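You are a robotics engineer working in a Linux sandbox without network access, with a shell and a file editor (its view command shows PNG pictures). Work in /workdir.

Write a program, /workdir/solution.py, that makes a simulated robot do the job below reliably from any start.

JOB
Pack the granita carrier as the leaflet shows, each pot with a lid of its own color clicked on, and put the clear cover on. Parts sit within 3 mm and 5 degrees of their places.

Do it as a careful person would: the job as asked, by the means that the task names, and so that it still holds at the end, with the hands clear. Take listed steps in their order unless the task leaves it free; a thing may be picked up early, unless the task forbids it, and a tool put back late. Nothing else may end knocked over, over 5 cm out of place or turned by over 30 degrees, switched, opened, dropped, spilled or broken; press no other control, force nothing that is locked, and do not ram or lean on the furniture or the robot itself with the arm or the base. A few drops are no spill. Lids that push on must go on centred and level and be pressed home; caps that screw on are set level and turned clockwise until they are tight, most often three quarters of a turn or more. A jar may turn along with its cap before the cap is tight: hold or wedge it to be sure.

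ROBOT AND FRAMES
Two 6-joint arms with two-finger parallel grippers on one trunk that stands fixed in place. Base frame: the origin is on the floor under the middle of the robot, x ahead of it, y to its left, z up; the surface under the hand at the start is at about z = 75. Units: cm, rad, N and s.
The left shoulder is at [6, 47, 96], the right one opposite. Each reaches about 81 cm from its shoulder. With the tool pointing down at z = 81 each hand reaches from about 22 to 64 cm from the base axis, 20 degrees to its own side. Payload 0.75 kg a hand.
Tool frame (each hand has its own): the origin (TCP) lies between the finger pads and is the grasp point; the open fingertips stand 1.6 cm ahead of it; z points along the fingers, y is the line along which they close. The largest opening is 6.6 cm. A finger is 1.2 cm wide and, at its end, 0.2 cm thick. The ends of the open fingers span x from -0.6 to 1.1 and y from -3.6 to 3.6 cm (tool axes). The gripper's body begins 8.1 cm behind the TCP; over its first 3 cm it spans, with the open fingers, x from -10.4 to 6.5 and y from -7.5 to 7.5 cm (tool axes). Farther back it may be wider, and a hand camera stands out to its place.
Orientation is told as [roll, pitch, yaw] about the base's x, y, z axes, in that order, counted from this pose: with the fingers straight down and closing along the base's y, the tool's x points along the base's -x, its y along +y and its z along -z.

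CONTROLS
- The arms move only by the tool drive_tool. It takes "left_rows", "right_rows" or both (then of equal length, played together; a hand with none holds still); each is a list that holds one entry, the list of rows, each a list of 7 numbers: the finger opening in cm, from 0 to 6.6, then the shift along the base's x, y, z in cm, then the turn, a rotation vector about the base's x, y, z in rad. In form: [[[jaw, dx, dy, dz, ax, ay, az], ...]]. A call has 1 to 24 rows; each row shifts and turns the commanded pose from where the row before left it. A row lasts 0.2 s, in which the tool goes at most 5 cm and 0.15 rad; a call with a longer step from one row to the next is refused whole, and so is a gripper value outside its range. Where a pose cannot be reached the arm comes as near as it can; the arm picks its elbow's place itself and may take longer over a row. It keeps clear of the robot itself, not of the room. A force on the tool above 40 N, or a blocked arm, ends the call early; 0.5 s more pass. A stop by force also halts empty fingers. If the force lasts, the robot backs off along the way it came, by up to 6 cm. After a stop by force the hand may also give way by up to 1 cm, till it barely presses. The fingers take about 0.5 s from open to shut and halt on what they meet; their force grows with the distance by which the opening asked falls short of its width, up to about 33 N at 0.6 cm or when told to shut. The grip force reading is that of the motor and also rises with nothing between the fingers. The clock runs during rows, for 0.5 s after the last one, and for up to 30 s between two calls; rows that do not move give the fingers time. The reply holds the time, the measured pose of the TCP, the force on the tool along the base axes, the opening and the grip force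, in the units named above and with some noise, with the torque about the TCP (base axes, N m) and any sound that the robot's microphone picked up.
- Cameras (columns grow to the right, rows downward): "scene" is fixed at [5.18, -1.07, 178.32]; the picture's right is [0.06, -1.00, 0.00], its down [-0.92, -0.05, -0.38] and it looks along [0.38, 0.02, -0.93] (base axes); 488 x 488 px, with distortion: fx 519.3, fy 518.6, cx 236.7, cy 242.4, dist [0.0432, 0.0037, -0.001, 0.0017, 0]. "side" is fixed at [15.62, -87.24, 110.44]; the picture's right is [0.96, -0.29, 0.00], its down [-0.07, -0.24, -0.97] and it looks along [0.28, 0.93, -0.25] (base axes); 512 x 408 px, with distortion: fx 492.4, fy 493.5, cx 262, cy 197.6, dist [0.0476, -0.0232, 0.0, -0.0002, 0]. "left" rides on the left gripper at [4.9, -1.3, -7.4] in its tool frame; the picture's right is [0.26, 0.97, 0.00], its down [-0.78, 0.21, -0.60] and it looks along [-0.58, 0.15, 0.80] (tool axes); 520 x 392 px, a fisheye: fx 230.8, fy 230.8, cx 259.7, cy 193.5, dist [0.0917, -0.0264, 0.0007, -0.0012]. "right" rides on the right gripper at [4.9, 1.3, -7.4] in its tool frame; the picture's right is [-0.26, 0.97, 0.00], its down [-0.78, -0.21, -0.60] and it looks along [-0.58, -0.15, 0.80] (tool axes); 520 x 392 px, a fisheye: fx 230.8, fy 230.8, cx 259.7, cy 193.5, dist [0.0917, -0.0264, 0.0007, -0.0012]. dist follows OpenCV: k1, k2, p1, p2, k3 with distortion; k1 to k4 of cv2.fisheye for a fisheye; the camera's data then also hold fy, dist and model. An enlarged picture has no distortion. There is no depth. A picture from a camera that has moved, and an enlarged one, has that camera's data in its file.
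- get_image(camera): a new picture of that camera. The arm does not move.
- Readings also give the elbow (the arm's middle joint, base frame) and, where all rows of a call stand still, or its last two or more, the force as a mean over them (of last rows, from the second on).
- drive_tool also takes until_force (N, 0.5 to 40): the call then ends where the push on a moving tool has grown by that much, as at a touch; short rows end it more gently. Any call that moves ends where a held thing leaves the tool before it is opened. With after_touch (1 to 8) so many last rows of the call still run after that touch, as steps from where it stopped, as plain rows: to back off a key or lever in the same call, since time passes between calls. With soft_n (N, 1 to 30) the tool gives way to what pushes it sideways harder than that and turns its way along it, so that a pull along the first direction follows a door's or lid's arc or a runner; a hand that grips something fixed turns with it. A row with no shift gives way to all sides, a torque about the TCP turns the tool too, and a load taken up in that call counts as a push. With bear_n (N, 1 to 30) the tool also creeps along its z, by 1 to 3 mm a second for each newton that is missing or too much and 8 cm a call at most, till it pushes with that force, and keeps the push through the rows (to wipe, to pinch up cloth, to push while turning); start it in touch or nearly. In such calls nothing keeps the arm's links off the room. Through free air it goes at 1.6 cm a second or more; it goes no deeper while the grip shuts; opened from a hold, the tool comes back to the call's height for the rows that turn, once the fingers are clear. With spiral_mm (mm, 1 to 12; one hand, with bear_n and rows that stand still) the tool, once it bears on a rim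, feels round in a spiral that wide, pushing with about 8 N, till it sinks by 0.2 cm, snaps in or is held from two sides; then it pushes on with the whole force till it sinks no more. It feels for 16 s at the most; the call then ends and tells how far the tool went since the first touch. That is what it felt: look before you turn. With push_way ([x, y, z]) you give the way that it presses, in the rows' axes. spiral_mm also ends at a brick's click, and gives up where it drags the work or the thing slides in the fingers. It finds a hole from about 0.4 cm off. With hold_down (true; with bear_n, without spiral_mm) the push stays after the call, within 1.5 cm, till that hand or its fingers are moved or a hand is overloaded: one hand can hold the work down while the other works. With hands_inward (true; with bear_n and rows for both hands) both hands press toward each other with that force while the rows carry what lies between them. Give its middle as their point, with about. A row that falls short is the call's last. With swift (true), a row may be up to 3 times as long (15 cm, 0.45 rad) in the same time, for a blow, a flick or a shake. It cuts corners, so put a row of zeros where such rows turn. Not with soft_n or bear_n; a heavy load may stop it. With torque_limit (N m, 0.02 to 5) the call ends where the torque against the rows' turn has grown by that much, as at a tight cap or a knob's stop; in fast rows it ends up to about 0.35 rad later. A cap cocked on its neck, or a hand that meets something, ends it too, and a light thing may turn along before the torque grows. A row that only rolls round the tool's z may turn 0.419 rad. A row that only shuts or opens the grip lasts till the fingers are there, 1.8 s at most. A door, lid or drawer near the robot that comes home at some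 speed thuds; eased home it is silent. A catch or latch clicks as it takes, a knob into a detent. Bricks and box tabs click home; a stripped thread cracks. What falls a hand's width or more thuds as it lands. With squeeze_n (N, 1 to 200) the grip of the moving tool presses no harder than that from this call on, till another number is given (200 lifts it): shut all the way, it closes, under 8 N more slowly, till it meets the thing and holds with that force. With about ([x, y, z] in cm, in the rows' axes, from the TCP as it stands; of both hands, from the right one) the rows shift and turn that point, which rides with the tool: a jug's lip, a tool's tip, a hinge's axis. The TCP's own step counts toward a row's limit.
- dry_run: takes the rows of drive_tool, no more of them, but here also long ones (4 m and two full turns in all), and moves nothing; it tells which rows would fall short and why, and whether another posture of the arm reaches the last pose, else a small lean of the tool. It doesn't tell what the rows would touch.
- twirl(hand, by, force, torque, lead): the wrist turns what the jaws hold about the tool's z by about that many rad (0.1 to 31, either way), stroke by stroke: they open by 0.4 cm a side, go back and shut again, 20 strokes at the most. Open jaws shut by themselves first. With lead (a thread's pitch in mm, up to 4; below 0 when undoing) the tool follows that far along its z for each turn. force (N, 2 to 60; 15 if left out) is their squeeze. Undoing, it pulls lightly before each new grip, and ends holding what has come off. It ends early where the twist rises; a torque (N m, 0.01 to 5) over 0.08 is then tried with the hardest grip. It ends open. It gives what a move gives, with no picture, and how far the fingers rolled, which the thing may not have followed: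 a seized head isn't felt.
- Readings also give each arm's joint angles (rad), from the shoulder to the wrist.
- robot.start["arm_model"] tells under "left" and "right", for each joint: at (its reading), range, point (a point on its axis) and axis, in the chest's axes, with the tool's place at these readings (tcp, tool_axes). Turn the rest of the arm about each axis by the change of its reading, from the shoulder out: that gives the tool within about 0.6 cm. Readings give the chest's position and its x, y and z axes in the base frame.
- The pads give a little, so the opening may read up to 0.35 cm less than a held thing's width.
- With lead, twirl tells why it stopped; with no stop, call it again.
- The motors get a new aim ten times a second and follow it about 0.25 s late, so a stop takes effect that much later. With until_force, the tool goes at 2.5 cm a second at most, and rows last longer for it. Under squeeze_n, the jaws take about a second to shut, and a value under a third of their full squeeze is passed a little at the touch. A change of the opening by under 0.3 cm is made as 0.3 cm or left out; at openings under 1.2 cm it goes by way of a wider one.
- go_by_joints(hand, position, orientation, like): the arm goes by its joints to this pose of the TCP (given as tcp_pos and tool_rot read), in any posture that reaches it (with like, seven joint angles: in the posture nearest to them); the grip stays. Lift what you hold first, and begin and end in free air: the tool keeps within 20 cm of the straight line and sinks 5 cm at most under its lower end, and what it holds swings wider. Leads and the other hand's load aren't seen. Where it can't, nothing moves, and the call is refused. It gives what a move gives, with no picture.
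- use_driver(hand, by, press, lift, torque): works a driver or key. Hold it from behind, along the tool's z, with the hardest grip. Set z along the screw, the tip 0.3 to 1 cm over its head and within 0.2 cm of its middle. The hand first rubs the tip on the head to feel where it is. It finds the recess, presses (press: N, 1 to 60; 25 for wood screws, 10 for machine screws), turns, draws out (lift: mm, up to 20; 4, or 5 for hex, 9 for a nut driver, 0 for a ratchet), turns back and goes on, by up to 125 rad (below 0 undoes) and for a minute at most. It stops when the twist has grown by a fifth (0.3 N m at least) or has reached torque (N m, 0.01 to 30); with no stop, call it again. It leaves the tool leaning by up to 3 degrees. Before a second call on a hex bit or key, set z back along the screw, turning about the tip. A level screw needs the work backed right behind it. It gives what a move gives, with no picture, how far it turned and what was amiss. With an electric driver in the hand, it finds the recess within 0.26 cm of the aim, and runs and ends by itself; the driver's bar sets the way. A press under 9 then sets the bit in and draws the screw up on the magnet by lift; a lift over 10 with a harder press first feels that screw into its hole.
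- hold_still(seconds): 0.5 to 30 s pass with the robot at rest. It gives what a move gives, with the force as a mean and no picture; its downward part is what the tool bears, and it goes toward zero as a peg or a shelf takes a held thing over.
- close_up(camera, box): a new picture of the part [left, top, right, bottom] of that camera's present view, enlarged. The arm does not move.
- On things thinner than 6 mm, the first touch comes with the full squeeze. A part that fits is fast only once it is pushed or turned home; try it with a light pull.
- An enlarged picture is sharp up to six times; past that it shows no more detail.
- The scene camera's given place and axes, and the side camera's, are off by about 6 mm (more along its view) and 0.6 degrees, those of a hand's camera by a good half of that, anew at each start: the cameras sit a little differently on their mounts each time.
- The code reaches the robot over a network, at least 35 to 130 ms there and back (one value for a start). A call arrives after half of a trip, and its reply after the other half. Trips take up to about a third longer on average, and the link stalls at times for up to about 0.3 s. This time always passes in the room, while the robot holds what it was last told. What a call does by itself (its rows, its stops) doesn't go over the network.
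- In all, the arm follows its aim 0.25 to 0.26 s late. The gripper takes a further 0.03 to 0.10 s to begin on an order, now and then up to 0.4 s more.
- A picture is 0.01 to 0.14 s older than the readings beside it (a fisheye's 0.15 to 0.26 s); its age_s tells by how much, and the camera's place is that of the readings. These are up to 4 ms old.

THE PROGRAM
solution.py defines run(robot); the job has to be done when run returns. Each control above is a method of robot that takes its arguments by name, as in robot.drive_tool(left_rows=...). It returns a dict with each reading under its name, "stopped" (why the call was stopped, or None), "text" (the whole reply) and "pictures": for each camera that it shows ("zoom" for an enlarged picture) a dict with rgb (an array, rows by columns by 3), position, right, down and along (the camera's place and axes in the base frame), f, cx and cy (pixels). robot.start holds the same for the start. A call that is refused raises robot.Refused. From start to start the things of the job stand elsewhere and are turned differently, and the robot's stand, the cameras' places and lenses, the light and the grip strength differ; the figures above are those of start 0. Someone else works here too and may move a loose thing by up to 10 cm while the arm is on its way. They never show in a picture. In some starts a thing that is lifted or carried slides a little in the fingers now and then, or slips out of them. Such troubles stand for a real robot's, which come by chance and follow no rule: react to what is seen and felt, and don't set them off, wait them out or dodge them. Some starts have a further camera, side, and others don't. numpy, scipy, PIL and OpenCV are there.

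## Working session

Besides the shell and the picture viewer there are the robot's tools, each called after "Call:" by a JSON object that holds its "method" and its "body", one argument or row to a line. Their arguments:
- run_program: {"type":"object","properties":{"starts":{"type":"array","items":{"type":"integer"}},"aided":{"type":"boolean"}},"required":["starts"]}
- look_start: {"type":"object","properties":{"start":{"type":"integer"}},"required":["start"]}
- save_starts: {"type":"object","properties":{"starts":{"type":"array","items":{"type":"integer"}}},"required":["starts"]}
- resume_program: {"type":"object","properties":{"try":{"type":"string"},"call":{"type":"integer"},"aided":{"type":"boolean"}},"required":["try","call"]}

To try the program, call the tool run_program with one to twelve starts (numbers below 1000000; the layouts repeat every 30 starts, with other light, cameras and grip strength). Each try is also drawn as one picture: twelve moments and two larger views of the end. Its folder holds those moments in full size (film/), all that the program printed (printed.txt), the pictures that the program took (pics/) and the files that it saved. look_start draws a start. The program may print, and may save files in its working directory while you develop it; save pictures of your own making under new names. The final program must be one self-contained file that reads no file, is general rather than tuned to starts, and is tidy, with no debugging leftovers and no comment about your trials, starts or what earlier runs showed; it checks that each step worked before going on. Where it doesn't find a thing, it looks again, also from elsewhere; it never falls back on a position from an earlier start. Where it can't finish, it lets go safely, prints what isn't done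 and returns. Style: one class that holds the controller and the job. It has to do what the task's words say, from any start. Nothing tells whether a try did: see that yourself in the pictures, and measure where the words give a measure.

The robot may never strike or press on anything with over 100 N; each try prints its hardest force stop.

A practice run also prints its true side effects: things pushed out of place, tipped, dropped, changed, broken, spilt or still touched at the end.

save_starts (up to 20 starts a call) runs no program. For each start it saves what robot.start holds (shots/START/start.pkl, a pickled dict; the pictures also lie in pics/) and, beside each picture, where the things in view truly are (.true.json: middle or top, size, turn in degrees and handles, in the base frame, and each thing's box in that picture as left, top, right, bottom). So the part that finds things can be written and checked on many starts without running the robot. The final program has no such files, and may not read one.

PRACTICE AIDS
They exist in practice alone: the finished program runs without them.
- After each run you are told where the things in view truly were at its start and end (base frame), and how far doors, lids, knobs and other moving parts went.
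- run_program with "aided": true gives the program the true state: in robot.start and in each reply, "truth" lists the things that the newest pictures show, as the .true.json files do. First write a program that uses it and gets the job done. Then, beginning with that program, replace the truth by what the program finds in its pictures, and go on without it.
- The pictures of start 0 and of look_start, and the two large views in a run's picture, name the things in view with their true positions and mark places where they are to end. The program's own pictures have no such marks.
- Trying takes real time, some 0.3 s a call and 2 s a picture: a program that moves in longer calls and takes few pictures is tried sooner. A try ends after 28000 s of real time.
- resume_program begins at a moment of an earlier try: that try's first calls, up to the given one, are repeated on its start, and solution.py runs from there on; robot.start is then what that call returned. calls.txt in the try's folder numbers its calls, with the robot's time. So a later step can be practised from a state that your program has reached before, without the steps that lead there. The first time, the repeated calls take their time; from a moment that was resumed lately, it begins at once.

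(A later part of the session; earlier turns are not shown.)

```bash
cd /workdir && cat src/i_planning.py src/k_job.py
```

```text
    # ------------------------------------------------------------------------
    # Planning: which hand takes which thing how, and whether by way of a spot that both hands reach
    # ------------------------------------------------------------------------

    def costs_at(self, thing, T, opening, lift):
        """Per arm and grip, what it costs to hold a thing at a pose, and how the thing is then turned."""
        obstacles = [other for other in self.obstacles(thing) if other.name in ("leaflet", "carrier", "cover", "rack")
                     or norm(world(other)[:2, 3] - T[:2, 3]) < 28]
        costs, turns = zip(*(hold_costs(arm, thing, T, opening, lift, obstacles) for arm in self.arms))
        return Record(cost=np.array(costs), turns=np.array(turns), opening=opening)

    def entries(self, thing, seat):
        """The poses in which a thing can be let go for its seat: upright, or for a slab tilted in the pocket's mouth."""
        yield seat
        for tilt in (8, 14, 20) if thing.name in ("spoon packet", "freezer pack") else ():
            side = np.sign(apply(inverse(world(seat)), (0, 0, TABLE))[1])
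            edge = (0, side * thing.width / 2, 0)
            mouth = pose(np.add(edge, (0, side * (0.07 - 0.55 * np.tan(tilt * DEG)), 2.45)), (-side * tilt * DEG, 0, 0))
            yield make_seat(seat.T @ mouth @ pose(np.negative(edge)), seat.parent, 0.75, cost=0.5 + tilt / 20, home=seat)

    def free_spots(self, thing, near=None):
        """Seats on the table, among the other things, where one can be put down: first those that both hands reach."""
        if "divider" in thing.name:
            slots = [make_seat(planar(x, y, 1.2), self.rack, 0.75) for name, x, y in RACK_SLOTS if name == thing.name]
            others = [world(other)[:3, 3] for other in self.all_of(thing.name)]
            return [slot for slot in slots if norm(others - world(slot)[:3, 3]).min() > 1.5]
        obstacles = self.obstacles(thing)
        border = ConvexHull(self.footprints).equations
        spots = AREA[::4, ::4].reshape(-1, 2)
        spots = spots[(spots @ border[:, :2].T + border[:, 2]).max(1) < -0.5]
        far = np.max([norm(spots - arm.shoulder[:2]) for arm in ([near] if near else self.arms)], 0)
        spots, far = spots[far < 76], far[far < 76]
        chosen = []
        for yaw in np.arange(0, np.pi, np.pi / 6) if thing.period else [0]:
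            poses = np.array([planar(x, y, TABLE, yaw) for x, y in spots])
            room = clearance(poses, thing.points[thing.points[:, 2] < 3][::2], obstacles, 3.0)
            cost = np.where(room > 0.9, np.maximum(far, 56) / 4 - room, np.inf)
            for _ in range(2 if thing.period else 7):
                if np.isfinite(cost.min()):
                    chosen.append(make_seat(poses[cost.argmin()]))
                    cost[norm(spots - spots[cost.argmin()]) < 3.5] = np.inf
        return chosen

    def starts(self, things):
        """What it costs to take each of some things; one that is held costs nothing in that hand."""
        for thing in things:
            if is_held(thing):
                cost = np.array([[0 if arm.held is thing else np.inf] for arm in self.arms])
                yield thing, Record(cost=cost, turns=np.tile(np.eye(4), (2, 1, 1, 1)), opening=0)
            else:
                yield thing, self.costs_at(thing, world(thing), openings(thing)[1], 3)

    def cheapest(self, thing, here, there, end, extra):
        """The leg with the best hand and grip, from the costs at both its ends."""
        grips, costs = grips_of(thing)
        total = here.cost + there.cost + costs + extra
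        for arm, tried in thing.setbacks:
            alike = np.einsum("nij,ij->n", grips[:, :3, :3], tried[:3, :3]) > 2.97
            total[[one is arm for one in self.arms]] += 0.4 + alike
        hand, grip = np.unravel_index(total.argmin(), total.shape)
        return Record(cost=total.min(), thing=thing, arm=self.arms[hand], end=end, grip=grips[grip],
                      opening=here.opening, turn=here.turns[hand, grip], end_turn=there.turns[hand, grip])

    def plan(self, things, seat, spare=()):
        """The cheapest way for one of some like things toward a seat: the next leg, which may end on a relay spot."""
        def finishes(thing):
            return [(end, self.costs_at(thing, world(end), narrow, end.depth + 1)) for end in self.entries(thing, seat)]

        sample, (narrow, wide) = things[0], openings(things[0])
        starts, ends = list(self.starts(things)), finishes(sample)
        best = min((self.cheapest(thing, here, there, end, end.cost) for thing, here in starts for end, there in ends),
                   key=lambda leg: leg.cost)
        if best.cost > (np.finfo(float).max if is_held(sample) else 2.8):
            twin = make_thing(sample.name, sample.colour) if is_held(sample) else sample
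            ends = finishes(twin) if is_held(sample) else ends
            for spot in self.free_spots(sample) + list(spare):
                between = self.costs_at(twin, world(spot), wide, spot.depth + 2)
                rest = min(self.cheapest(twin, between, there, end, end.cost).cost for end, there in ends)
                if is_held(sample):
                    between = self.costs_at(sample, world(spot), wide, spot.depth + 2)
                for thing, here in starts:
                    leg = self.cheapest(thing, here, between, spot, 0.7 * rest + 0.5)
                    if leg.cost < best.cost and not (thing.relayed and np.isfinite(best.cost)):
                        best = leg
        if not np.isfinite(best.cost):
            raise Failed(f"no hand can bring the {label(sample)} to its place")
        return best

    def list_seats(self, layout):
        """What goes where, in the leaflet's steps. Within a step, the places far from the left hand come first."""
        def seat(name, colour, x, y, z=FLOOR, yaw=0.0, depth=RIM - FLOOR):
            one = make_seat(planar(x, y, z, yaw), self.carrier, depth, name=name, colour=colour, filled=None)
            one.home = one
            return one

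        steps = [[seat("long divider", None, 0, -1.1)],
                 [seat("short divider", None, 3 * s, -1.1, yaw=np.pi / 2) for s in SIGNS],
                 [seat("freezer pack", None, 10.2 * s, -1.1, yaw=np.pi / 2) for s in SIGNS],
                 [seat("spoon packet", None, 0, 6.0)],
                 [seat("pot", colour, *cell) for cell, colour in zip(CELLS, layout)],
                 [seat("lid", colour, *cell, FLOOR + LID_SEAT, depth=0.7) for cell, colour in zip(CELLS, layout)],
                 [seat("cover", None, 0, 0, LEDGE, depth=RIM - LEDGE)]]
        return [sorted(step, key=lambda one: -norm(world(one)[:3, 3] - self.arms[0].shoulder)) for step in steps]

    # ------------------------------------------------------------------------
    # The job
    # ------------------------------------------------------------------------

    def prepare(self):
        """Finds the things, calibrates the arms on the carrier, and reads the leaflet."""
        for arm in self.arms:
            self.park(arm)
            self.find_fingers(arm)
        self.survey()
        layout = read_layout(self.zoom(self.scene, mark(self.leaflet)), self.leaflet)
        if sorted(layout) != sorted(2 * FLAVOURS):
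            raise Failed("the leaflet can't be read")
        before = self.carrier.T
        for arm in self.arms:
            self.calibrate(arm)
        self.park(arm)
        self.tie_scene(before)
        self.footprints = np.array([thing.T[:2, 3] for thing in self.things if thing.parent is None])
        self.steps = self.list_seats(layout)

    def recover(self):
        """After a mishap: takes stock of what the hands hold, clears them away and looks at everything anew."""
        for arm in self.arms:
            if arm.held and not self.grips(arm, arm.held):
                vars(arm.held).update(T=NOWHERE, parent=None, lost=True, relayed=False)
                arm.held = None
            if not arm.held and not arm.parked:
                self.set_jaw(arm, max(arm.jaw, arm.width + 0.6), 3)
        self.survey()

    def carry(self, leg):
        """Brings a thing over one leg. A hand and grip that fail are less likely to be chosen again."""
        self.note("leg", label(leg.thing), leg.arm.hand, np.arccos(-leg.grip[2, 2]) / DEG, leg.cost, world(leg.end)[:3, 3])
        try:
            if not is_held(leg.thing):
                self.grip(leg)
                self.move(leg.arm, [self.hover(leg.arm, leg.arm.tool.T, 3.5)], 0.8)
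            self.put(leg)
        except Failed:
            leg.thing.setbacks.append((leg.arm, leg.grip))
            raise
        leg.thing.relayed, self.doubted = leg.end.home is None, []

    def pack(self, seat):
        """One step toward filling a seat."""
        packed = [one.filled for step in self.steps for one in step]
        loose = [thing for thing in self.all_of(seat.name, seat.colour) if not among(thing, packed)]
        if seat.name == "lid" and seat.parent is self.carrier:
            seat.parent = min(self.all_of("pot"), key=lambda pot: norm(gap(world(pot), world(seat))[:2]))
            seat.T = planar(0, 0, LID_SEAT)
        cells = [make_seat(one.T, one.parent, one.depth) for step in self.steps for one in step
                 if one.name == seat.name == "pot" and one is not seat and one.filled is None]
        leg = self.plan([thing for thing in loose if is_held(thing)] or loose, seat, cells)
        self.carry(leg)
        if leg.end.home is None:
            return
        thing = leg.thing
        for _ in range(3 if thing.period else 0):
            if self.inspect(leg.arm, thing, seat) < 0.3:
                break
            thing.tries += 1
            if thing.name == "cover":
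                return
            self.press_home(leg.arm, thing)
        seat.filled = thing

    def review(self, step):
        """Measures from above, with the hands away, where the things of a step have come to be."""
        for arm in self.arms:
            self.park(arm)
        view, things = self.zoom(self.scene, mark(self.carrier)), [seat.filled for seat in step]
        movers = [thing.parent if thing.name == "lid" else thing for thing in things]
        free = [(self.carrier, spread([0.3, 0.3, 0], [0, 0, 1])), *((thing, thing.play) for thing in movers)]
        result = fit([view], [self.carrier, *things], self.in_sight(), free, (10, 5, 3))
        self.show([view], [self.carrier, *things])
        self.note("REVIEW", result.share, np.array([thing.T[:3, 3] for thing in movers]).ravel())
        return result.share[1:]

    def recentre(self, pot):
        """Takes a pot by its lid and moves it to the middle of its cell."""
        lid = next(thing for thing in self.all_of("lid") if thing.parent is pot)
        here = self.costs_at(lid, world(lid), lid.width + 0.8, 3)
        leg = self.cheapest(lid, here, here, None, 0)
        if np.isfinite(leg.cost):
            self.grip(leg)
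            self.centre(leg.arm, pot)
            self.let_go(leg.arm, pot)

    def advance(self):
        """Does the next piece of work."""
        step = self.steps[self.done]
        empty = [seat for seat in step if seat.filled is None]
        if empty:
            return self.pack(empty[0])
        self.review(step)
        astray = [pot for pot in self.all_of("pot") if step[0].name == "lid" and pot.tries < 2
                  and norm(pot.T[:2, 3] - CELLS).min() > 0.18]
        for pot in astray:
            pot.tries += 1
            self.recentre(pot)
        self.done += not astray

    def run(self):
        self.prepare()
        mishaps = 0
        while self.done < len(self.steps):
            try:
                self.advance()
            except Failed as reason:
                self.note("FAILED", reason)
                mishaps += 1
                if mishaps > 6:
                    raise
                self.recover()
        for arm in self.arms:
            self.park(arm)
```

```bash
cd /workdir && cat src/j_handling.py
```

```text
    # ------------------------------------------------------------------------
    # Taking and placing
    # ------------------------------------------------------------------------

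    def hover(self, arm, T, height):
        return within_reach(arm.shoulder, raised(T, height), FULL_REACH - 0.1)

    def descend(self, arm, goal, point, step, steer=0.6, push=0.5):
        """Lowers a point of the tool in steps, straight above where it is in the goal pose, till it is there or rests.

        It rests when it has stayed behind its aim by push (cm). Returns how far above the goal it is.
        """
        bias, owed = arm.bias, 0.0
        for _ in range(40):
            error = apply(goal, point) - apply(arm.tool.T, point)
            if error[2] > -0.08 or owed > push:
                break
            drop = min(step, 0.2) if owed > 0.2 else np.clip(-error[2], 0.15, step)
            if self.nudge(arm, np.r_[np.clip(steer * error[:2], -0.6 * drop, 0.6 * drop), -drop], point):
                break
            sunk = apply(goal, point)[2] - error[2] - apply(arm.tool.T, point)[2]
            owed = max(0.0, owed + drop - 1.3 * sunk)
            bias = bias if owed > 0.1 else arm.bias
        arm.bias = bias
        return apply(arm.tool.T, point)[2] - apply(goal, point)[2]

    def locate(self, arm, thing):
        """Finds with the hand's camera exactly where a thing stands that the hand is about to take."""
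        base, view = chain(thing)[-1], self.picture(arm.camera)
        free = [(base, spread([0.6, 0.6, 0], [0, 0, 4 * (base.period > 0)]))]
        if base is not thing:
            free = free + [(thing, spread([0.3, 0.05, 0], [4, 0, 0.5]))] if thing.period else [(base, spread([0.4, 0.4, 0], 0))]
        result = self.observe(arm, [view], [node for node, _ in free] if thing.period else [thing], free, (24, 12, 6, 3))
        if result.share[0] < 0.35:
            raise Failed(f"the {label(base)} is not where it was")
        gone = [other for other in self.missed(view)
                if norm(gap(arm.tool.T, other.T)[:2]) < 20 and not among(other, self.doubted)]
        if gone:
            self.doubted += gone
            raise Failed(f"the {label(gone[0])} seems to have been moved")

    def grip(self, leg):
        """Goes to a thing and closes the fingers on it."""
        arm, thing = leg.arm, leg.thing
        thing.T = thing.T @ leg.turn

        def grasp():
            T = world(thing)
            return planar(*apply(T, (0, 0, thing.tips))[:2], T[2, 3], yaw_of(T)) @ leg.grip

        arm.jaw = leg.opening
        self.travel(arm, self.hover(arm, grasp(), thing.height - thing.tips + 4))
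        self.locate(arm, thing)
        self.move(arm, [self.hover(arm, grasp(), thing.height - thing.tips + 0.8)], 1.2)
        self.locate(arm, thing)
        if leg.opening < thing.width + 1.2:
            self.align(arm, raised(grasp(), thing.height - thing.tips + 0.2), PAD)
        if self.descend(arm, grasp(), PAD, 0.7, 0.8) > 0.5:
            raise Failed(f"the fingers met something beside the {label(thing)}")
        self.set_jaw(arm, 0, 6, squeeze_n=thing.squeeze)
        offset = apply(inverse(arm.tool.T), apply(grasp(), PAD)) - PAD
        self.note("gripped", offset, arm.width)
        if not self.grips(arm, thing):
            raise Failed(f"the fingers did not close on the {label(thing)}")
        thing.T, thing.parent, arm.held = pose(offset * [1, 0, 1]) @ inverse(leg.grip), arm.tool, thing

    @staticmethod
    def grips(arm, thing):
        return -min(0.45, 0.6 * thing.width) < arm.width - thing.width < 0.3

    def watch(self, arm, seat, from_above=True):
        """Measures how the held thing lies in the fingers and where the hand is against the seat."""
        thing, bases = arm.held, chain(seat.parent)[::-1]
        if not self.grips(arm, thing):
            raise Failed(f"the {label(thing)} has slipped out")
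        views = [self.picture(arm.camera)]
        if bases and from_above:
            views.append(self.zoom(self.scene, np.r_[mark(bases[0]), mark(thing)]))
        free = [(thing, spread([0.3, 0.08, 0.3], [2, 4, 2 * (thing.period > 0)])),
                *zip(bases, (spread([0.3, 0.3, 0], [0, 0, 1]), spread([0.06, 0.06, 0], 0)))]
        result = self.observe(arm, views, [node for node, _ in free], free, (20, 10, 5, 3))
        if result.share[:2].min() < 0.35:
            raise Failed(f"the {label(thing)} or its place is not where it should be")

    def align(self, arm, goal, point):
        """Shifts the tool till a point of it is where it is in the goal pose."""
        for _ in range(6):
            error = apply(goal, point) - apply(arm.tool.T, point)
            if norm(error[:2]) < 0.06 and error[2] > -0.2:
                break
            self.nudge(arm, np.r_[0.7 * error[:2], np.clip(0.6 * error[2], -0.4, 0.1)], point)

    @staticmethod
    def goal(leg, height=0.0):
        """The tool pose that holds the thing so far above the end of its leg."""
        return raised(world(leg.end), height) @ leg.end_turn @ inverse(leg.thing.T)

    def error(self, leg):
        """The shift and turn by which the held thing is off the end of its leg."""
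        return gap(world(leg.end) @ leg.end_turn, world(leg.thing))

    def line_up(self, leg):
        """Brings the held thing exactly over the mouth of its seat."""
        arm, depth = leg.arm, leg.end.depth
        self.move(arm, [self.goal(leg, depth + 1.2)], 1.0)
        self.watch(arm, leg.end)
        if norm(wrist_of(self.goal(leg, depth)) - arm.shoulder) > FULL_REACH + 0.5:
            raise Failed(f"the {label(leg.thing)} has turned in the fingers")
        self.move(arm, [self.goal(leg, depth + 0.7)], 1.0)
        self.align(arm, self.goal(leg, depth + 0.2), leg.thing.T[:3, 3])
        self.note("aligned", self.error(leg))

    def slide_in(self, leg):
        """Lowers the held thing into a close seat. True if it is home, or so far in that it can be let go."""
        arm, thing, depth = leg.arm, leg.thing, leg.end.depth
        self.line_up(leg)
        if self.descend(arm, self.goal(leg, max(depth - 1.0, 0)), thing.T[:3, 3], 0.16) < 0.3:
            self.descend(arm, self.goal(leg, -0.15), thing.T[:3, 3], 0.45, push=0.45)
        error = self.error(leg)
        self.note("down", error, arm.force)
        if 0.3 < error[2] < depth - 0.7:
            self.watch(arm, leg.end)
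            error = self.error(leg)
            self.note("part way", error)
            return error[2] + np.ptp(thing.points[:, 0]) / 2 * norm(error[3:5]) < depth - 0.6
        return error[2] < 0.3 and norm(error[:2]) < 0.35

    def set_in(self, leg):
        """Lowers a pot to just above the floor of its cell, since a push on the floor would make it stray."""
        arm, foot = leg.arm, leg.thing.T[:3, 3]
        self.move(arm, [self.goal(leg, leg.end.depth + 0.7)], 1.0)
        self.align(arm, self.goal(leg, leg.end.depth), foot)
        if self.descend(arm, self.goal(leg, 0.3), foot, 0.6, push=0.6) > 0.4:
            return False
        self.align(arm, self.goal(leg, 0.1), foot)
        self.note("down", self.error(leg), arm.force)
        return True

    def click_on(self, leg):
        """Sets the held lid on its pot and presses till it snaps."""
        arm, foot = leg.arm, leg.thing.T[:3, 3]
        self.line_up(leg)
        height = self.descend(arm, self.goal(leg, 0.1), foot, 0.16, push=0.4)
        self.note("down", self.error(leg), arm.force)
        if height > 0.3:
            return False
        self.push(arm, self.goal(leg), foot, 36)
        return self.clicked

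    def push(self, arm, goal, point, force):
        """Presses down with a point of the tool, a little past a snap or up to a force, and takes the push off again."""
        self.clicked, bias = False, arm.bias
        for _ in range(12):
            last = self.clicked
            error = apply(goal, point) - apply(arm.tool.T, point)
            stopped = self.nudge(arm, np.r_[np.clip(error[:2], -0.25, 0.25), -0.45], point)
            if stopped or last or arm.force[2] > force or error[2] > 0.5:
                break
        self.note("press", (apply(arm.tool.T, point) - apply(goal, point)) * 10, arm.force, self.clicked)
        arm.bias = bias
        self.relax(arm)

    def centre(self, arm, pot):
        """Carries a pot, by the lid that is fast on it, to the middle of its cell."""
        foot = arm.held.T[:3, 3]
        cell = min(CELLS, key=lambda cell: norm(pot.T[:2, 3] - cell))
        middle = apply(self.carrier.T, (*cell, FLOOR + LID_SEAT + 0.15))
        goal = pose(middle - apply(arm.tool.T, foot)) @ arm.tool.T
        for _ in range(3):
            rise = apply(goal, foot)[2] - apply(arm.tool.T, foot)[2]
            if rise > 0.03:
                self.nudge(arm, np.array([0, 0, min(rise + 0.1, 0.3)]), foot)
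        self.align(arm, goal, foot)
        self.note("centred", (apply(arm.tool.T, foot) - middle) * 10)
        pot.T = planar(*apply(inverse(self.carrier.T) @ arm.tool.T, foot)[:2], FLOOR)

    def put(self, leg):
        """Carries the held thing to the end of its leg and lets go of it there."""
        arm, thing, seat = leg.arm, leg.thing, leg.end
        tops = [world(other)[2, 3] + other.height for other in self.obstacles() if among(chain(seat)[-1], chain(other))]
        self.travel(arm, self.hover(arm, self.goal(leg), max([seat.depth + 1, *(tops - world(seat)[2, 3])]) + 1))
        self.watch(arm, seat, thing.name == "pot")
        if seat.parent is None:
            self.move(arm, [self.goal(leg, 1.0)], 1.0)
            placed = self.descend(arm, self.goal(leg, -0.4), thing.T[:3, 3], 0.3, push=0.35) < 0.9
        else:
            insert = dict(pot=self.set_in, lid=self.click_on).get(thing.name, self.slide_in)
            for _ in range(3):
                if placed := insert(leg):
                    break
                self.move(arm, [raised(arm.tool.T, seat.depth + 1.0 - self.error(leg)[2])], 0.6)
        if not placed:
            raise Failed(f"the {label(thing)} did not go into place")
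        if thing.name == "lid" and seat.parent:
            self.centre(arm, seat.parent)
        self.let_go(arm, seat.parent)

    def let_go(self, arm, parent):
        """Opens the fingers and withdraws them, for a slab in the carrier a little aside to where its face shows."""
        thing = arm.held
        thing.T, thing.parent, arm.held = (inverse(world(parent)) if parent else np.eye(4)) @ world(thing), parent, None
        if parent is None:
            thing.T = planar(*thing.T[:2, 3], TABLE, yaw_of(thing.T))
        elif not thing.period:
            thing.T = planar(0, 0, LID_SEAT) if thing.name == "lid" else planar(*thing.T[:2, 3], FLOOR)
        self.set_jaw(arm, openings(thing)[0], 4)
        above = self.hover(arm, arm.tool.T, thing.height - thing.tips + 2.5)
        aside = within_reach(arm.shoulder, above @ pose((0, -3 * arm.side, 0)), FULL_REACH - 0.1)
        free = thing.period and clearance(aside, hand_points(round(arm.jaw, 1)), self.obstacles())[0] > 1
        self.move(arm, [above, aside] if free and parent is self.carrier else [above], 0.8)

    def inspect(self, arm, thing, seat):
        """Measures how a slab or the cover lies in its seat. Returns how high its highest end stands above its place."""
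        nominal = min(seat.T @ turns_of(thing), key=lambda T: norm(gap(T, thing.T)[3:]))
        views, outcomes = [self.picture(arm.camera), self.zoom(self.scene, mark(self.carrier))], []
        self.observe(arm, views, [self.carrier], [(self.carrier, spread([0.3, 0.3, 0], [0, 0, 1]))], (12, 6, 3))
        for thing.T in (nominal, thing.T, raised(nominal, 0.8), raised(nominal, 1.6)):
            result = fit(views, [thing], self.in_sight(), [(thing, thing.play)], (8, 5, 3))
            outcomes.append((result.found[0] * result.share[0], thing.T))
        thing.T = max(outcomes, key=lambda outcome: outcome[0])[1]
        self.note("RESULT", gap(nominal, thing.T), np.array([(a, 10 * gap(nominal, T)[2]) for a, T in outcomes]).ravel().round(1))
        self.show(views, [thing, self.carrier])
        return (apply(thing.T, thing.points) - apply(nominal, thing.points))[:, 2].max()

    def press_home(self, arm, thing):
        """Presses with the shut fingertips on a slab's top, toward its higher end."""
        tip = finger_tip(1)[0].vertices * [1, 0, 1]
        tip = tip[apply(arm.tool.T, tip)[:, 2].argmin()]
        top = apply(world(thing), (np.clip(100 * thing.T[2, 0], -3, 3), 0, thing.height))
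        goal = pose(top - apply(arm.tool.T, tip)) @ arm.tool.T
        self.set_jaw(arm, 0, 4, squeeze_n=5)
        self.move(arm, [raised(goal, 1.0)], 0.8)
        self.align(arm, raised(goal, 0.3), tip)
        self.descend(arm, raised(goal, FLOOR - thing.T[2, 3] - 0.3), tip, 0.3, push=0.9)
        self.note("pressed", (apply(arm.tool.T, tip) - top) * 10, arm.force)
        above = self.hover(arm, goal, 2.5)
        self.move(arm, [above], 0.8)
        self.set_jaw(arm, 3, 3, squeeze_n=200)

    def note(self, *args):
        pass

    def show(self, *args):
        pass
```

```bash
cd /workdir && cat src/f_paths.py src/g_control.py
```

```text
# ----------------------------------------------------------------------------
# Paths
# ----------------------------------------------------------------------------

LEVER = np.array([1, 1, 1, 10, 10, 10])

# Views of the carrier for calibration: turn from the shoulder's bearing, lean, distance back, height
LOOKOUTS = ((0, 15, 14, 19), (0, 0, 17, 12), (-45, 10, 11, 15), (-35, 35, 12, 12), (0, 35, 10, 11),
            (40, 30, 10, 11), (45, 10, 14, 14))
FULL_REACH = 59.4


def load_of(q):
    """The share of its greatest load that the shoulder bears."""
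    return max(0.64 * np.sin(q[1] + 0.196) + 0.36 * np.sin(q[1] + q[2]), 0.0)


def sag(q):
    """By how much the motors' aim has to lead the joints against the arm's weight."""
    return np.array([0, -25.5 * load_of(q), -7, 0, -1.2, 0]) / 1000


def friction_play(q):
    """How far the aim can go to either side of that before a joint follows."""
    return np.array([2.8, 4 + 13.3 * load_of(q), 6.4, 2.4, 2.6, 2.4]) / 1000


def within_reach(shoulder, T, reach=57.5):
    """The tool pose, drawn level toward the shoulder as far as is needed to reach it."""
    away = wrist_of(T) - shoulder
    excess = max(norm(away[:2]) - np.sqrt(max(reach ** 2 - away[2] ** 2, 0)), 0)
    return pose(np.r_[-excess * away[:2] / norm(away[:2]), 0]) @ T


def unrolled(T, bearing):
    """The tool pose, turned about the vertical so that its wrist needs no roll for an arm that has this bearing."""
    return pose(turn=(0, 0, bearing - yaw_of(T @ pose(turn=(0, 0, np.pi / 2))) + np.pi / 2)) @ T


def half_way(shoulder, A, B, detour):
    """A pose between two others, nearer to the shoulder, in which the wrist is not rolled."""
    wrist = (wrist_of(A) + wrist_of(B)) / 2
    bearing = np.arctan2(*(wrist - shoulder)[1::-1])
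    T = unrolled(A, bearing)
    T[:3, 3] = wrist - detour * np.array([np.cos(bearing), np.sin(bearing), 0]) + HAND_LENGTH * T[:3, 2]
    return T


def sweep(waypoints, pitch):
    """Tool poses along a path on which the wrist goes straight from each waypoint to the next."""
    poses = [waypoints[0]]
    for A, B in zip(waypoints, waypoints[1:]):
        shift, turn = wrist_of(B) - wrist_of(A), gap(A, B)[3:]
        count = int(max(norm(B[:3, 3] - A[:3, 3]) / pitch, norm(turn) / (0.035 * pitch))) + 1
        for share in np.arange(1, count + 1) / count:
            T = pose(turn=share * turn) @ A
            T[:3, 3] = wrist_of(A) + share * shift + HAND_LENGTH * T[:3, 2]
            poses.append(T)
    return np.array(poses)


def grips_of(thing):
    """The ways to hold a thing: tool poses in its frame, leaning along its length, and what each costs."""
    if is_held(thing):
        return inverse(thing.T)[None], np.zeros(1)
    grips, costs = [], []
    for lean, spot in itertools.product(np.arange(0, 61, 7.5) * DEG, thing.spots):
        T = pose((-spot, 0, 0)) @ leaning(0, lean) @ pose(-PAD)
        grips.append(raised(T, thing.tips - apply(T, finger_tip(1)[0].vertices)[:, 2].min()))
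        costs.append(0.5 * (lean / (45 * DEG)) ** 2 + 0.2 * (spot / 6) ** 2)
    return np.array(grips), np.array(costs)


def turns_of(thing):
    """The turns about its own axis that leave a thing as it looks."""
    return np.array([pose(turn=(0, 0, yaw)) for yaw in np.arange(0, 2 * np.pi - 1e-6, thing.period or 10 * DEG)])


def posture_cost(arm, tools, lift):
    """How awkward tool poses, and a straight lift from them, are for an arm; infinite where it can't do them."""
    q = joints_for(arm.shoulder, tools) - arm.offsets
    away = wrist_of(tools) - arm.shoulder
    stretch = np.maximum(norm(away), norm(away + (0, 0, lift)))
    cost = ((np.maximum(stretch - 52, 0) / 7) ** 2 + (np.maximum(stretch - 57, 0) / 2) ** 2
            + 0.05 * (q[..., 3] ** 2 + q[..., 5] ** 2) + 3 * np.maximum(0.6 - q[..., 4], 0))
    able = (stretch < FULL_REACH) & (q > JOINT_LOW).all(-1) & (q < JOINT_HIGH).all(-1) & (q[..., 4] > 0.25)
    return np.where(able, cost, np.inf)


def hold_costs(arm, thing, T, opening, lift, obstacles):
    """For each grip of a thing at pose T: the least cost over the thing's turns, and the turn that has it."""
    tools = (T @ turns_of(thing))[None] @ grips_of(thing)[0][:, None]
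    cost = posture_cost(arm, tools, lift)
    able = np.isfinite(cost)
    if able.any() and obstacles:
        room = clearance(tools[able], hand_points(opening), obstacles, 1.2)
        room = np.minimum(room, clearance(raised(tools[able], 3), hand_points(opening)[::2], obstacles, 1.2))
        cost[able] += np.where(room > 0.15, 2 * (1 - room / 1.2) ** 2, np.inf)
    return cost.min(1), turns_of(thing)[cost.argmin(1)]


class Failed(Exception):
    """A step did not work out."""


class Packer:
    """Controls both arms and packs the carrier."""

    def __init__(self, robot):
        self.robot = robot
        self.arms = [self.make_arm("left", 1), self.make_arm("right", -1)]
        self.scene = self.make_camera("scene")
        self.things = [make_thing(*sort) for sort in STOCK]
        self.carrier, self.rack, self.leaflet = self.things[:3]
        self.things += [make_thing(name, None, planar(x, y, 1.2), self.rack) for name, x, y in RACK_SLOTS]
        self.clicked, self.doubted, self.done = False, [], 0
        self.take_readings(robot.start)
        for arm in self.arms:
            arm.aim = forward(arm.shoulder, arm.q)

    # ------------------------------------------------------------------------
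    # The arms
    # ------------------------------------------------------------------------

    def make_camera(self, name, tool=None):
        picture = self.robot.start["pictures"][name]
        camera = frame((inverse(tool.T) if tool else np.eye(4)) @ camera_pose(picture), tool, name=name, tint=None)
        camera.lens = make_view(picture, camera)
        return camera

    def make_arm(self, hand, side):
        tool = frame(self.read_pose(self.robot.start, hand), shape=hand_body(), hand=hand)
        return Record(hand=hand, side=side, shoulder=np.array([6.0, 47.0 * side, 96.0]), tool=tool,
                      camera=self.make_camera(hand, tool), offsets=np.zeros(6), fix=np.eye(4), jaw=6.6, held=None, parked=False,
                      bias=np.zeros(6), sightings=[],
                      tips=[frame(np.eye(4), tool, shape=finger_tip(s)) for s in SIGNS],
                      roots=[frame(np.eye(4), tool, shape=finger_root(s)) for s in SIGNS],
                      limbs=[frame(np.eye(4), shape=limb(30.0)) for _ in range(2)])

    @staticmethod
    def read_pose(reply, hand):
        T = pose(reply[hand + "_tcp_pos"])
        T[:3, :3] = Rotation.from_euler("xyz", reply[hand + "_tool_rot"]).as_matrix() @ np.diag([-1, 1, -1])
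        return T

    def take_readings(self, reply):
        for arm in self.arms:
            arm.q = np.delete(reply[arm.hand + "_joint angles"], 2) * [-arm.side, 1, 1, -arm.side, 1, -arm.side]
            arm.width = min(reply[arm.hand + "_gripper_width"], 6.6)
            arm.force = np.array(reply[arm.hand + "_contact_force"])
            self.place_arm(arm, self.read_pose(reply, arm.hand))

    @staticmethod
    def place_arm(arm, reading):
        """Sets the arm's model from the tool pose that its motors tell."""
        for _ in range(2):
            J = jacobian(arm.shoulder, arm.q) * LEVER[:, None]
            error = gap(forward(arm.shoulder, arm.q), reading) * LEVER
            arm.q = arm.q + np.linalg.solve(J.T @ J + 0.5 * np.eye(6), J.T @ error)
        joints = links(arm.shoulder, arm.q + arm.offsets)
        arm.reckoned = joints[-1] @ inverse(forward(arm.shoulder, arm.q)) @ reading
        arm.tool.T = arm.fix @ arm.reckoned
        arm.limbs[0].T, arm.limbs[1].T = joints[1] @ pose(turn=(0, 0.2, 0)), joints[2]
        for s, tip, root in zip(SIGNS, arm.tips, arm.roots):
            tip.T = root.T = pose((0, s * arm.width / 2, 0))

    def drive(self, arm, poses, jaw=None, **options):
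        """Sends the motors' aim through tool poses. Returns why it was stopped, or None."""
        arm.jaw = arm.jaw if jaw is None else float(jaw)
        rows = []
        for step in map(gap, [arm.aim, *poses], poses):
            count = int(max(norm(step[:3]) / 4.9, norm(step[3:]) / 0.147)) + 1
            rows += [[arm.jaw, *(step / count).tolist()]] * count
        for first in range(0, len(rows), 24):
            reply = self.robot.drive_tool(**{arm.hand + "_rows": [rows[first:first + 24]]}, **options)
            self.take_readings(reply)
            self.clicked |= "snap" in reply["text"] or "click" in reply["text"]
            if reply["stopped"]:
                arm.aim = forward(arm.shoulder, arm.q)
                return reply["stopped"]
        arm.aim = poses[-1]
        return None

    @staticmethod
    def lag(arm):
        return joints_for(arm.shoulder, arm.aim) - arm.q - sag(arm.q)

    def note_lag(self, arm, sense):
        """A joint rests anywhere within its friction's play round the bias, and at the edge if it has just moved."""
        lag, play = self.lag(arm), friction_play(arm.q)
        arm.bias = np.where(sense, lag - sense * play, np.clip(arm.bias, lag - play, lag + play))

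    def move(self, arm, waypoints, speed=3.0, **options):
        """Moves the tool through poses, by at most so many cm a row, leading each joint by its lag."""
        path = joints_for(arm.shoulder, inverse(arm.fix) @ sweep([arm.tool.T, *waypoints], speed)) - arm.offsets
        start, slack, aims = arm.q, self.lag(arm) - arm.bias, []
        for previous, q in zip(path, path[1:]):
            slack = np.clip(slack + 30 * (q - previous), -friction_play(q), friction_play(q))
            aims.append(forward(arm.shoulder, q + sag(q) + arm.bias + slack))
        stopped = self.drive(arm, aims + aims[-1:], **options)
        if not stopped:
            recent = arm.q - start if len(path) < 4 else path[-1] - path[-3]
            self.note_lag(arm, np.where(abs(recent) > 0.003, np.sign(recent), 0))
        return stopped

    def nudge(self, arm, shift, point=PAD, **options):
        """Shifts a point of the tool a little. The aim is not turned, since the motors take turns in coarse steps."""
        J = jacobian(arm.shoulder, arm.q)
        lead = np.linalg.solve(J.T @ J + 1e-4 * np.eye(6), J[:3].T)
        effect = J[:3] + np.cross(J[3:].T, arm.tool.T[:3, :3] @ point).T
        start, slack, play, step = arm.q, self.lag(arm) - arm.bias, friction_play(arm.q), np.zeros(3)
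        for _ in range(60):
            pull = slack + lead @ step
            step += 0.6 * (shift - effect @ (pull - np.clip(pull, -play, play)))
        stopped = self.drive(arm, [pose(step) @ arm.aim] * 2, **options)
        if not stopped:
            moved = arm.q - start
            sense = np.where((abs(moved) > 0.25 * play) & (moved * (lead @ step) > 0), np.sign(moved), 0)
            self.note_lag(arm, sense)
        return stopped

    def set_jaw(self, arm, opening, rows=2, **options):
        return self.drive(arm, [arm.aim] * rows, jaw=np.clip(opening, 0, 6.6), **options)

    def relax(self, arm):
        """Takes the push off whatever the hand touches."""
        self.drive(arm, [forward(arm.shoulder, arm.q + sag(arm.q) + arm.bias)] * 2)

    def obstacles(self, *but):
        """The things that stand about, except some and what rides on those."""
        moving = [*but, *(arm.tool for arm in self.arms)]
        return [thing for thing in self.things if not any(among(node, moving) for node in chain(thing))]

    def route(self, arm, goal):
        """Waypoints to a tool pose: up, across with room to spare, and down."""
        start, obstacles = arm.tool.T, self.obstacles()
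        points = hand_points(round(arm.jaw, 1))
        if arm.held:
            points = np.r_[points, apply(arm.held.T, arm.held.points)]
        options = []
        low, high = sorted((start[2, 3], goal[2, 3]))
        levels = [*(high + np.array([0, 2, 4, 6, 9, 12, 16])), *np.arange(low, high - 2, 3)[::-1]]
        for detour, level in itertools.product((0, 8, 20), levels):
            across = [within_reach(arm.shoulder, raised(T, max(level - T[2, 3], 0)), FULL_REACH - 0.3) for T in (start, goal)]
            if detour:
                across.insert(1, half_way(arm.shoulder, *across, detour))
            poses = sweep(across, 2.0)
            q = joints_for(arm.shoulder, poses) - arm.offsets
            if abs(np.diff(q, axis=0)).max() < 0.5 and (q > JOINT_LOW).all() and (q < JOINT_HIGH).all():
                lowest = (poses[:, 2, :3] @ points.T + poses[:, 2, 3:]).min() - TABLE
                options.append((min(clearance(poses, points, obstacles).min(), lowest), across))
                if options[-1][0] > 1.8:
                    break
        room, across = max(options, key=lambda option: option[0], default=(-1, None))
        if room < 0.2:
            raise Failed("there is no free way for the arm")
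        return [T for T, previous in zip(across + [goal], [start] + across) if norm(gap(previous, T) * LEVER) > 0.05] or [goal]

    def travel(self, arm, goal):
        for other in self.arms:
            if other is not arm:
                self.park(other)
        arm.parked = False
        if stopped := self.move(arm, self.route(arm, goal)):
            raise Failed(f"the {arm.hand} arm was stopped on its way: {stopped}")
        arm.tool.T, arm.fix = arm.reckoned, np.eye(4)

    def park(self, arm):
        """Takes a hand out to its side, with its load upright. Going there by the joints also tells the motors' aim exactly."""
        if arm.parked:
            return
        T = pose((24.0, 50.0 * arm.side, 108.0)) @ leaning(0, 0)
        if arm.held:
            T[:3, :3] = unrolled(arm.tool.T, 0)[:3, :3]
            T[:3, 3] = (26.0, 50.0 * arm.side, 122.0) + HAND_LENGTH * T[:3, 2]
        if not self.carrier.lost or arm.tool.T[2, 3] < TABLE + 18:
            self.move(arm, self.route(arm, T), 3.0 if arm.held else 4.5)
        try:
            angles = Rotation.from_matrix(T[:3, :3] @ np.diag([-1, 1, -1])).as_euler("xyz")
            self.take_readings(self.robot.go_by_joints(hand=arm.hand, position=T[:3, 3].tolist(), orientation=angles.tolist()))
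            arm.aim, arm.bias = T, np.zeros(6)
            self.note_lag(arm, np.zeros(6))
        except self.robot.Refused:
            self.move(arm, [T])
        arm.parked = True
```

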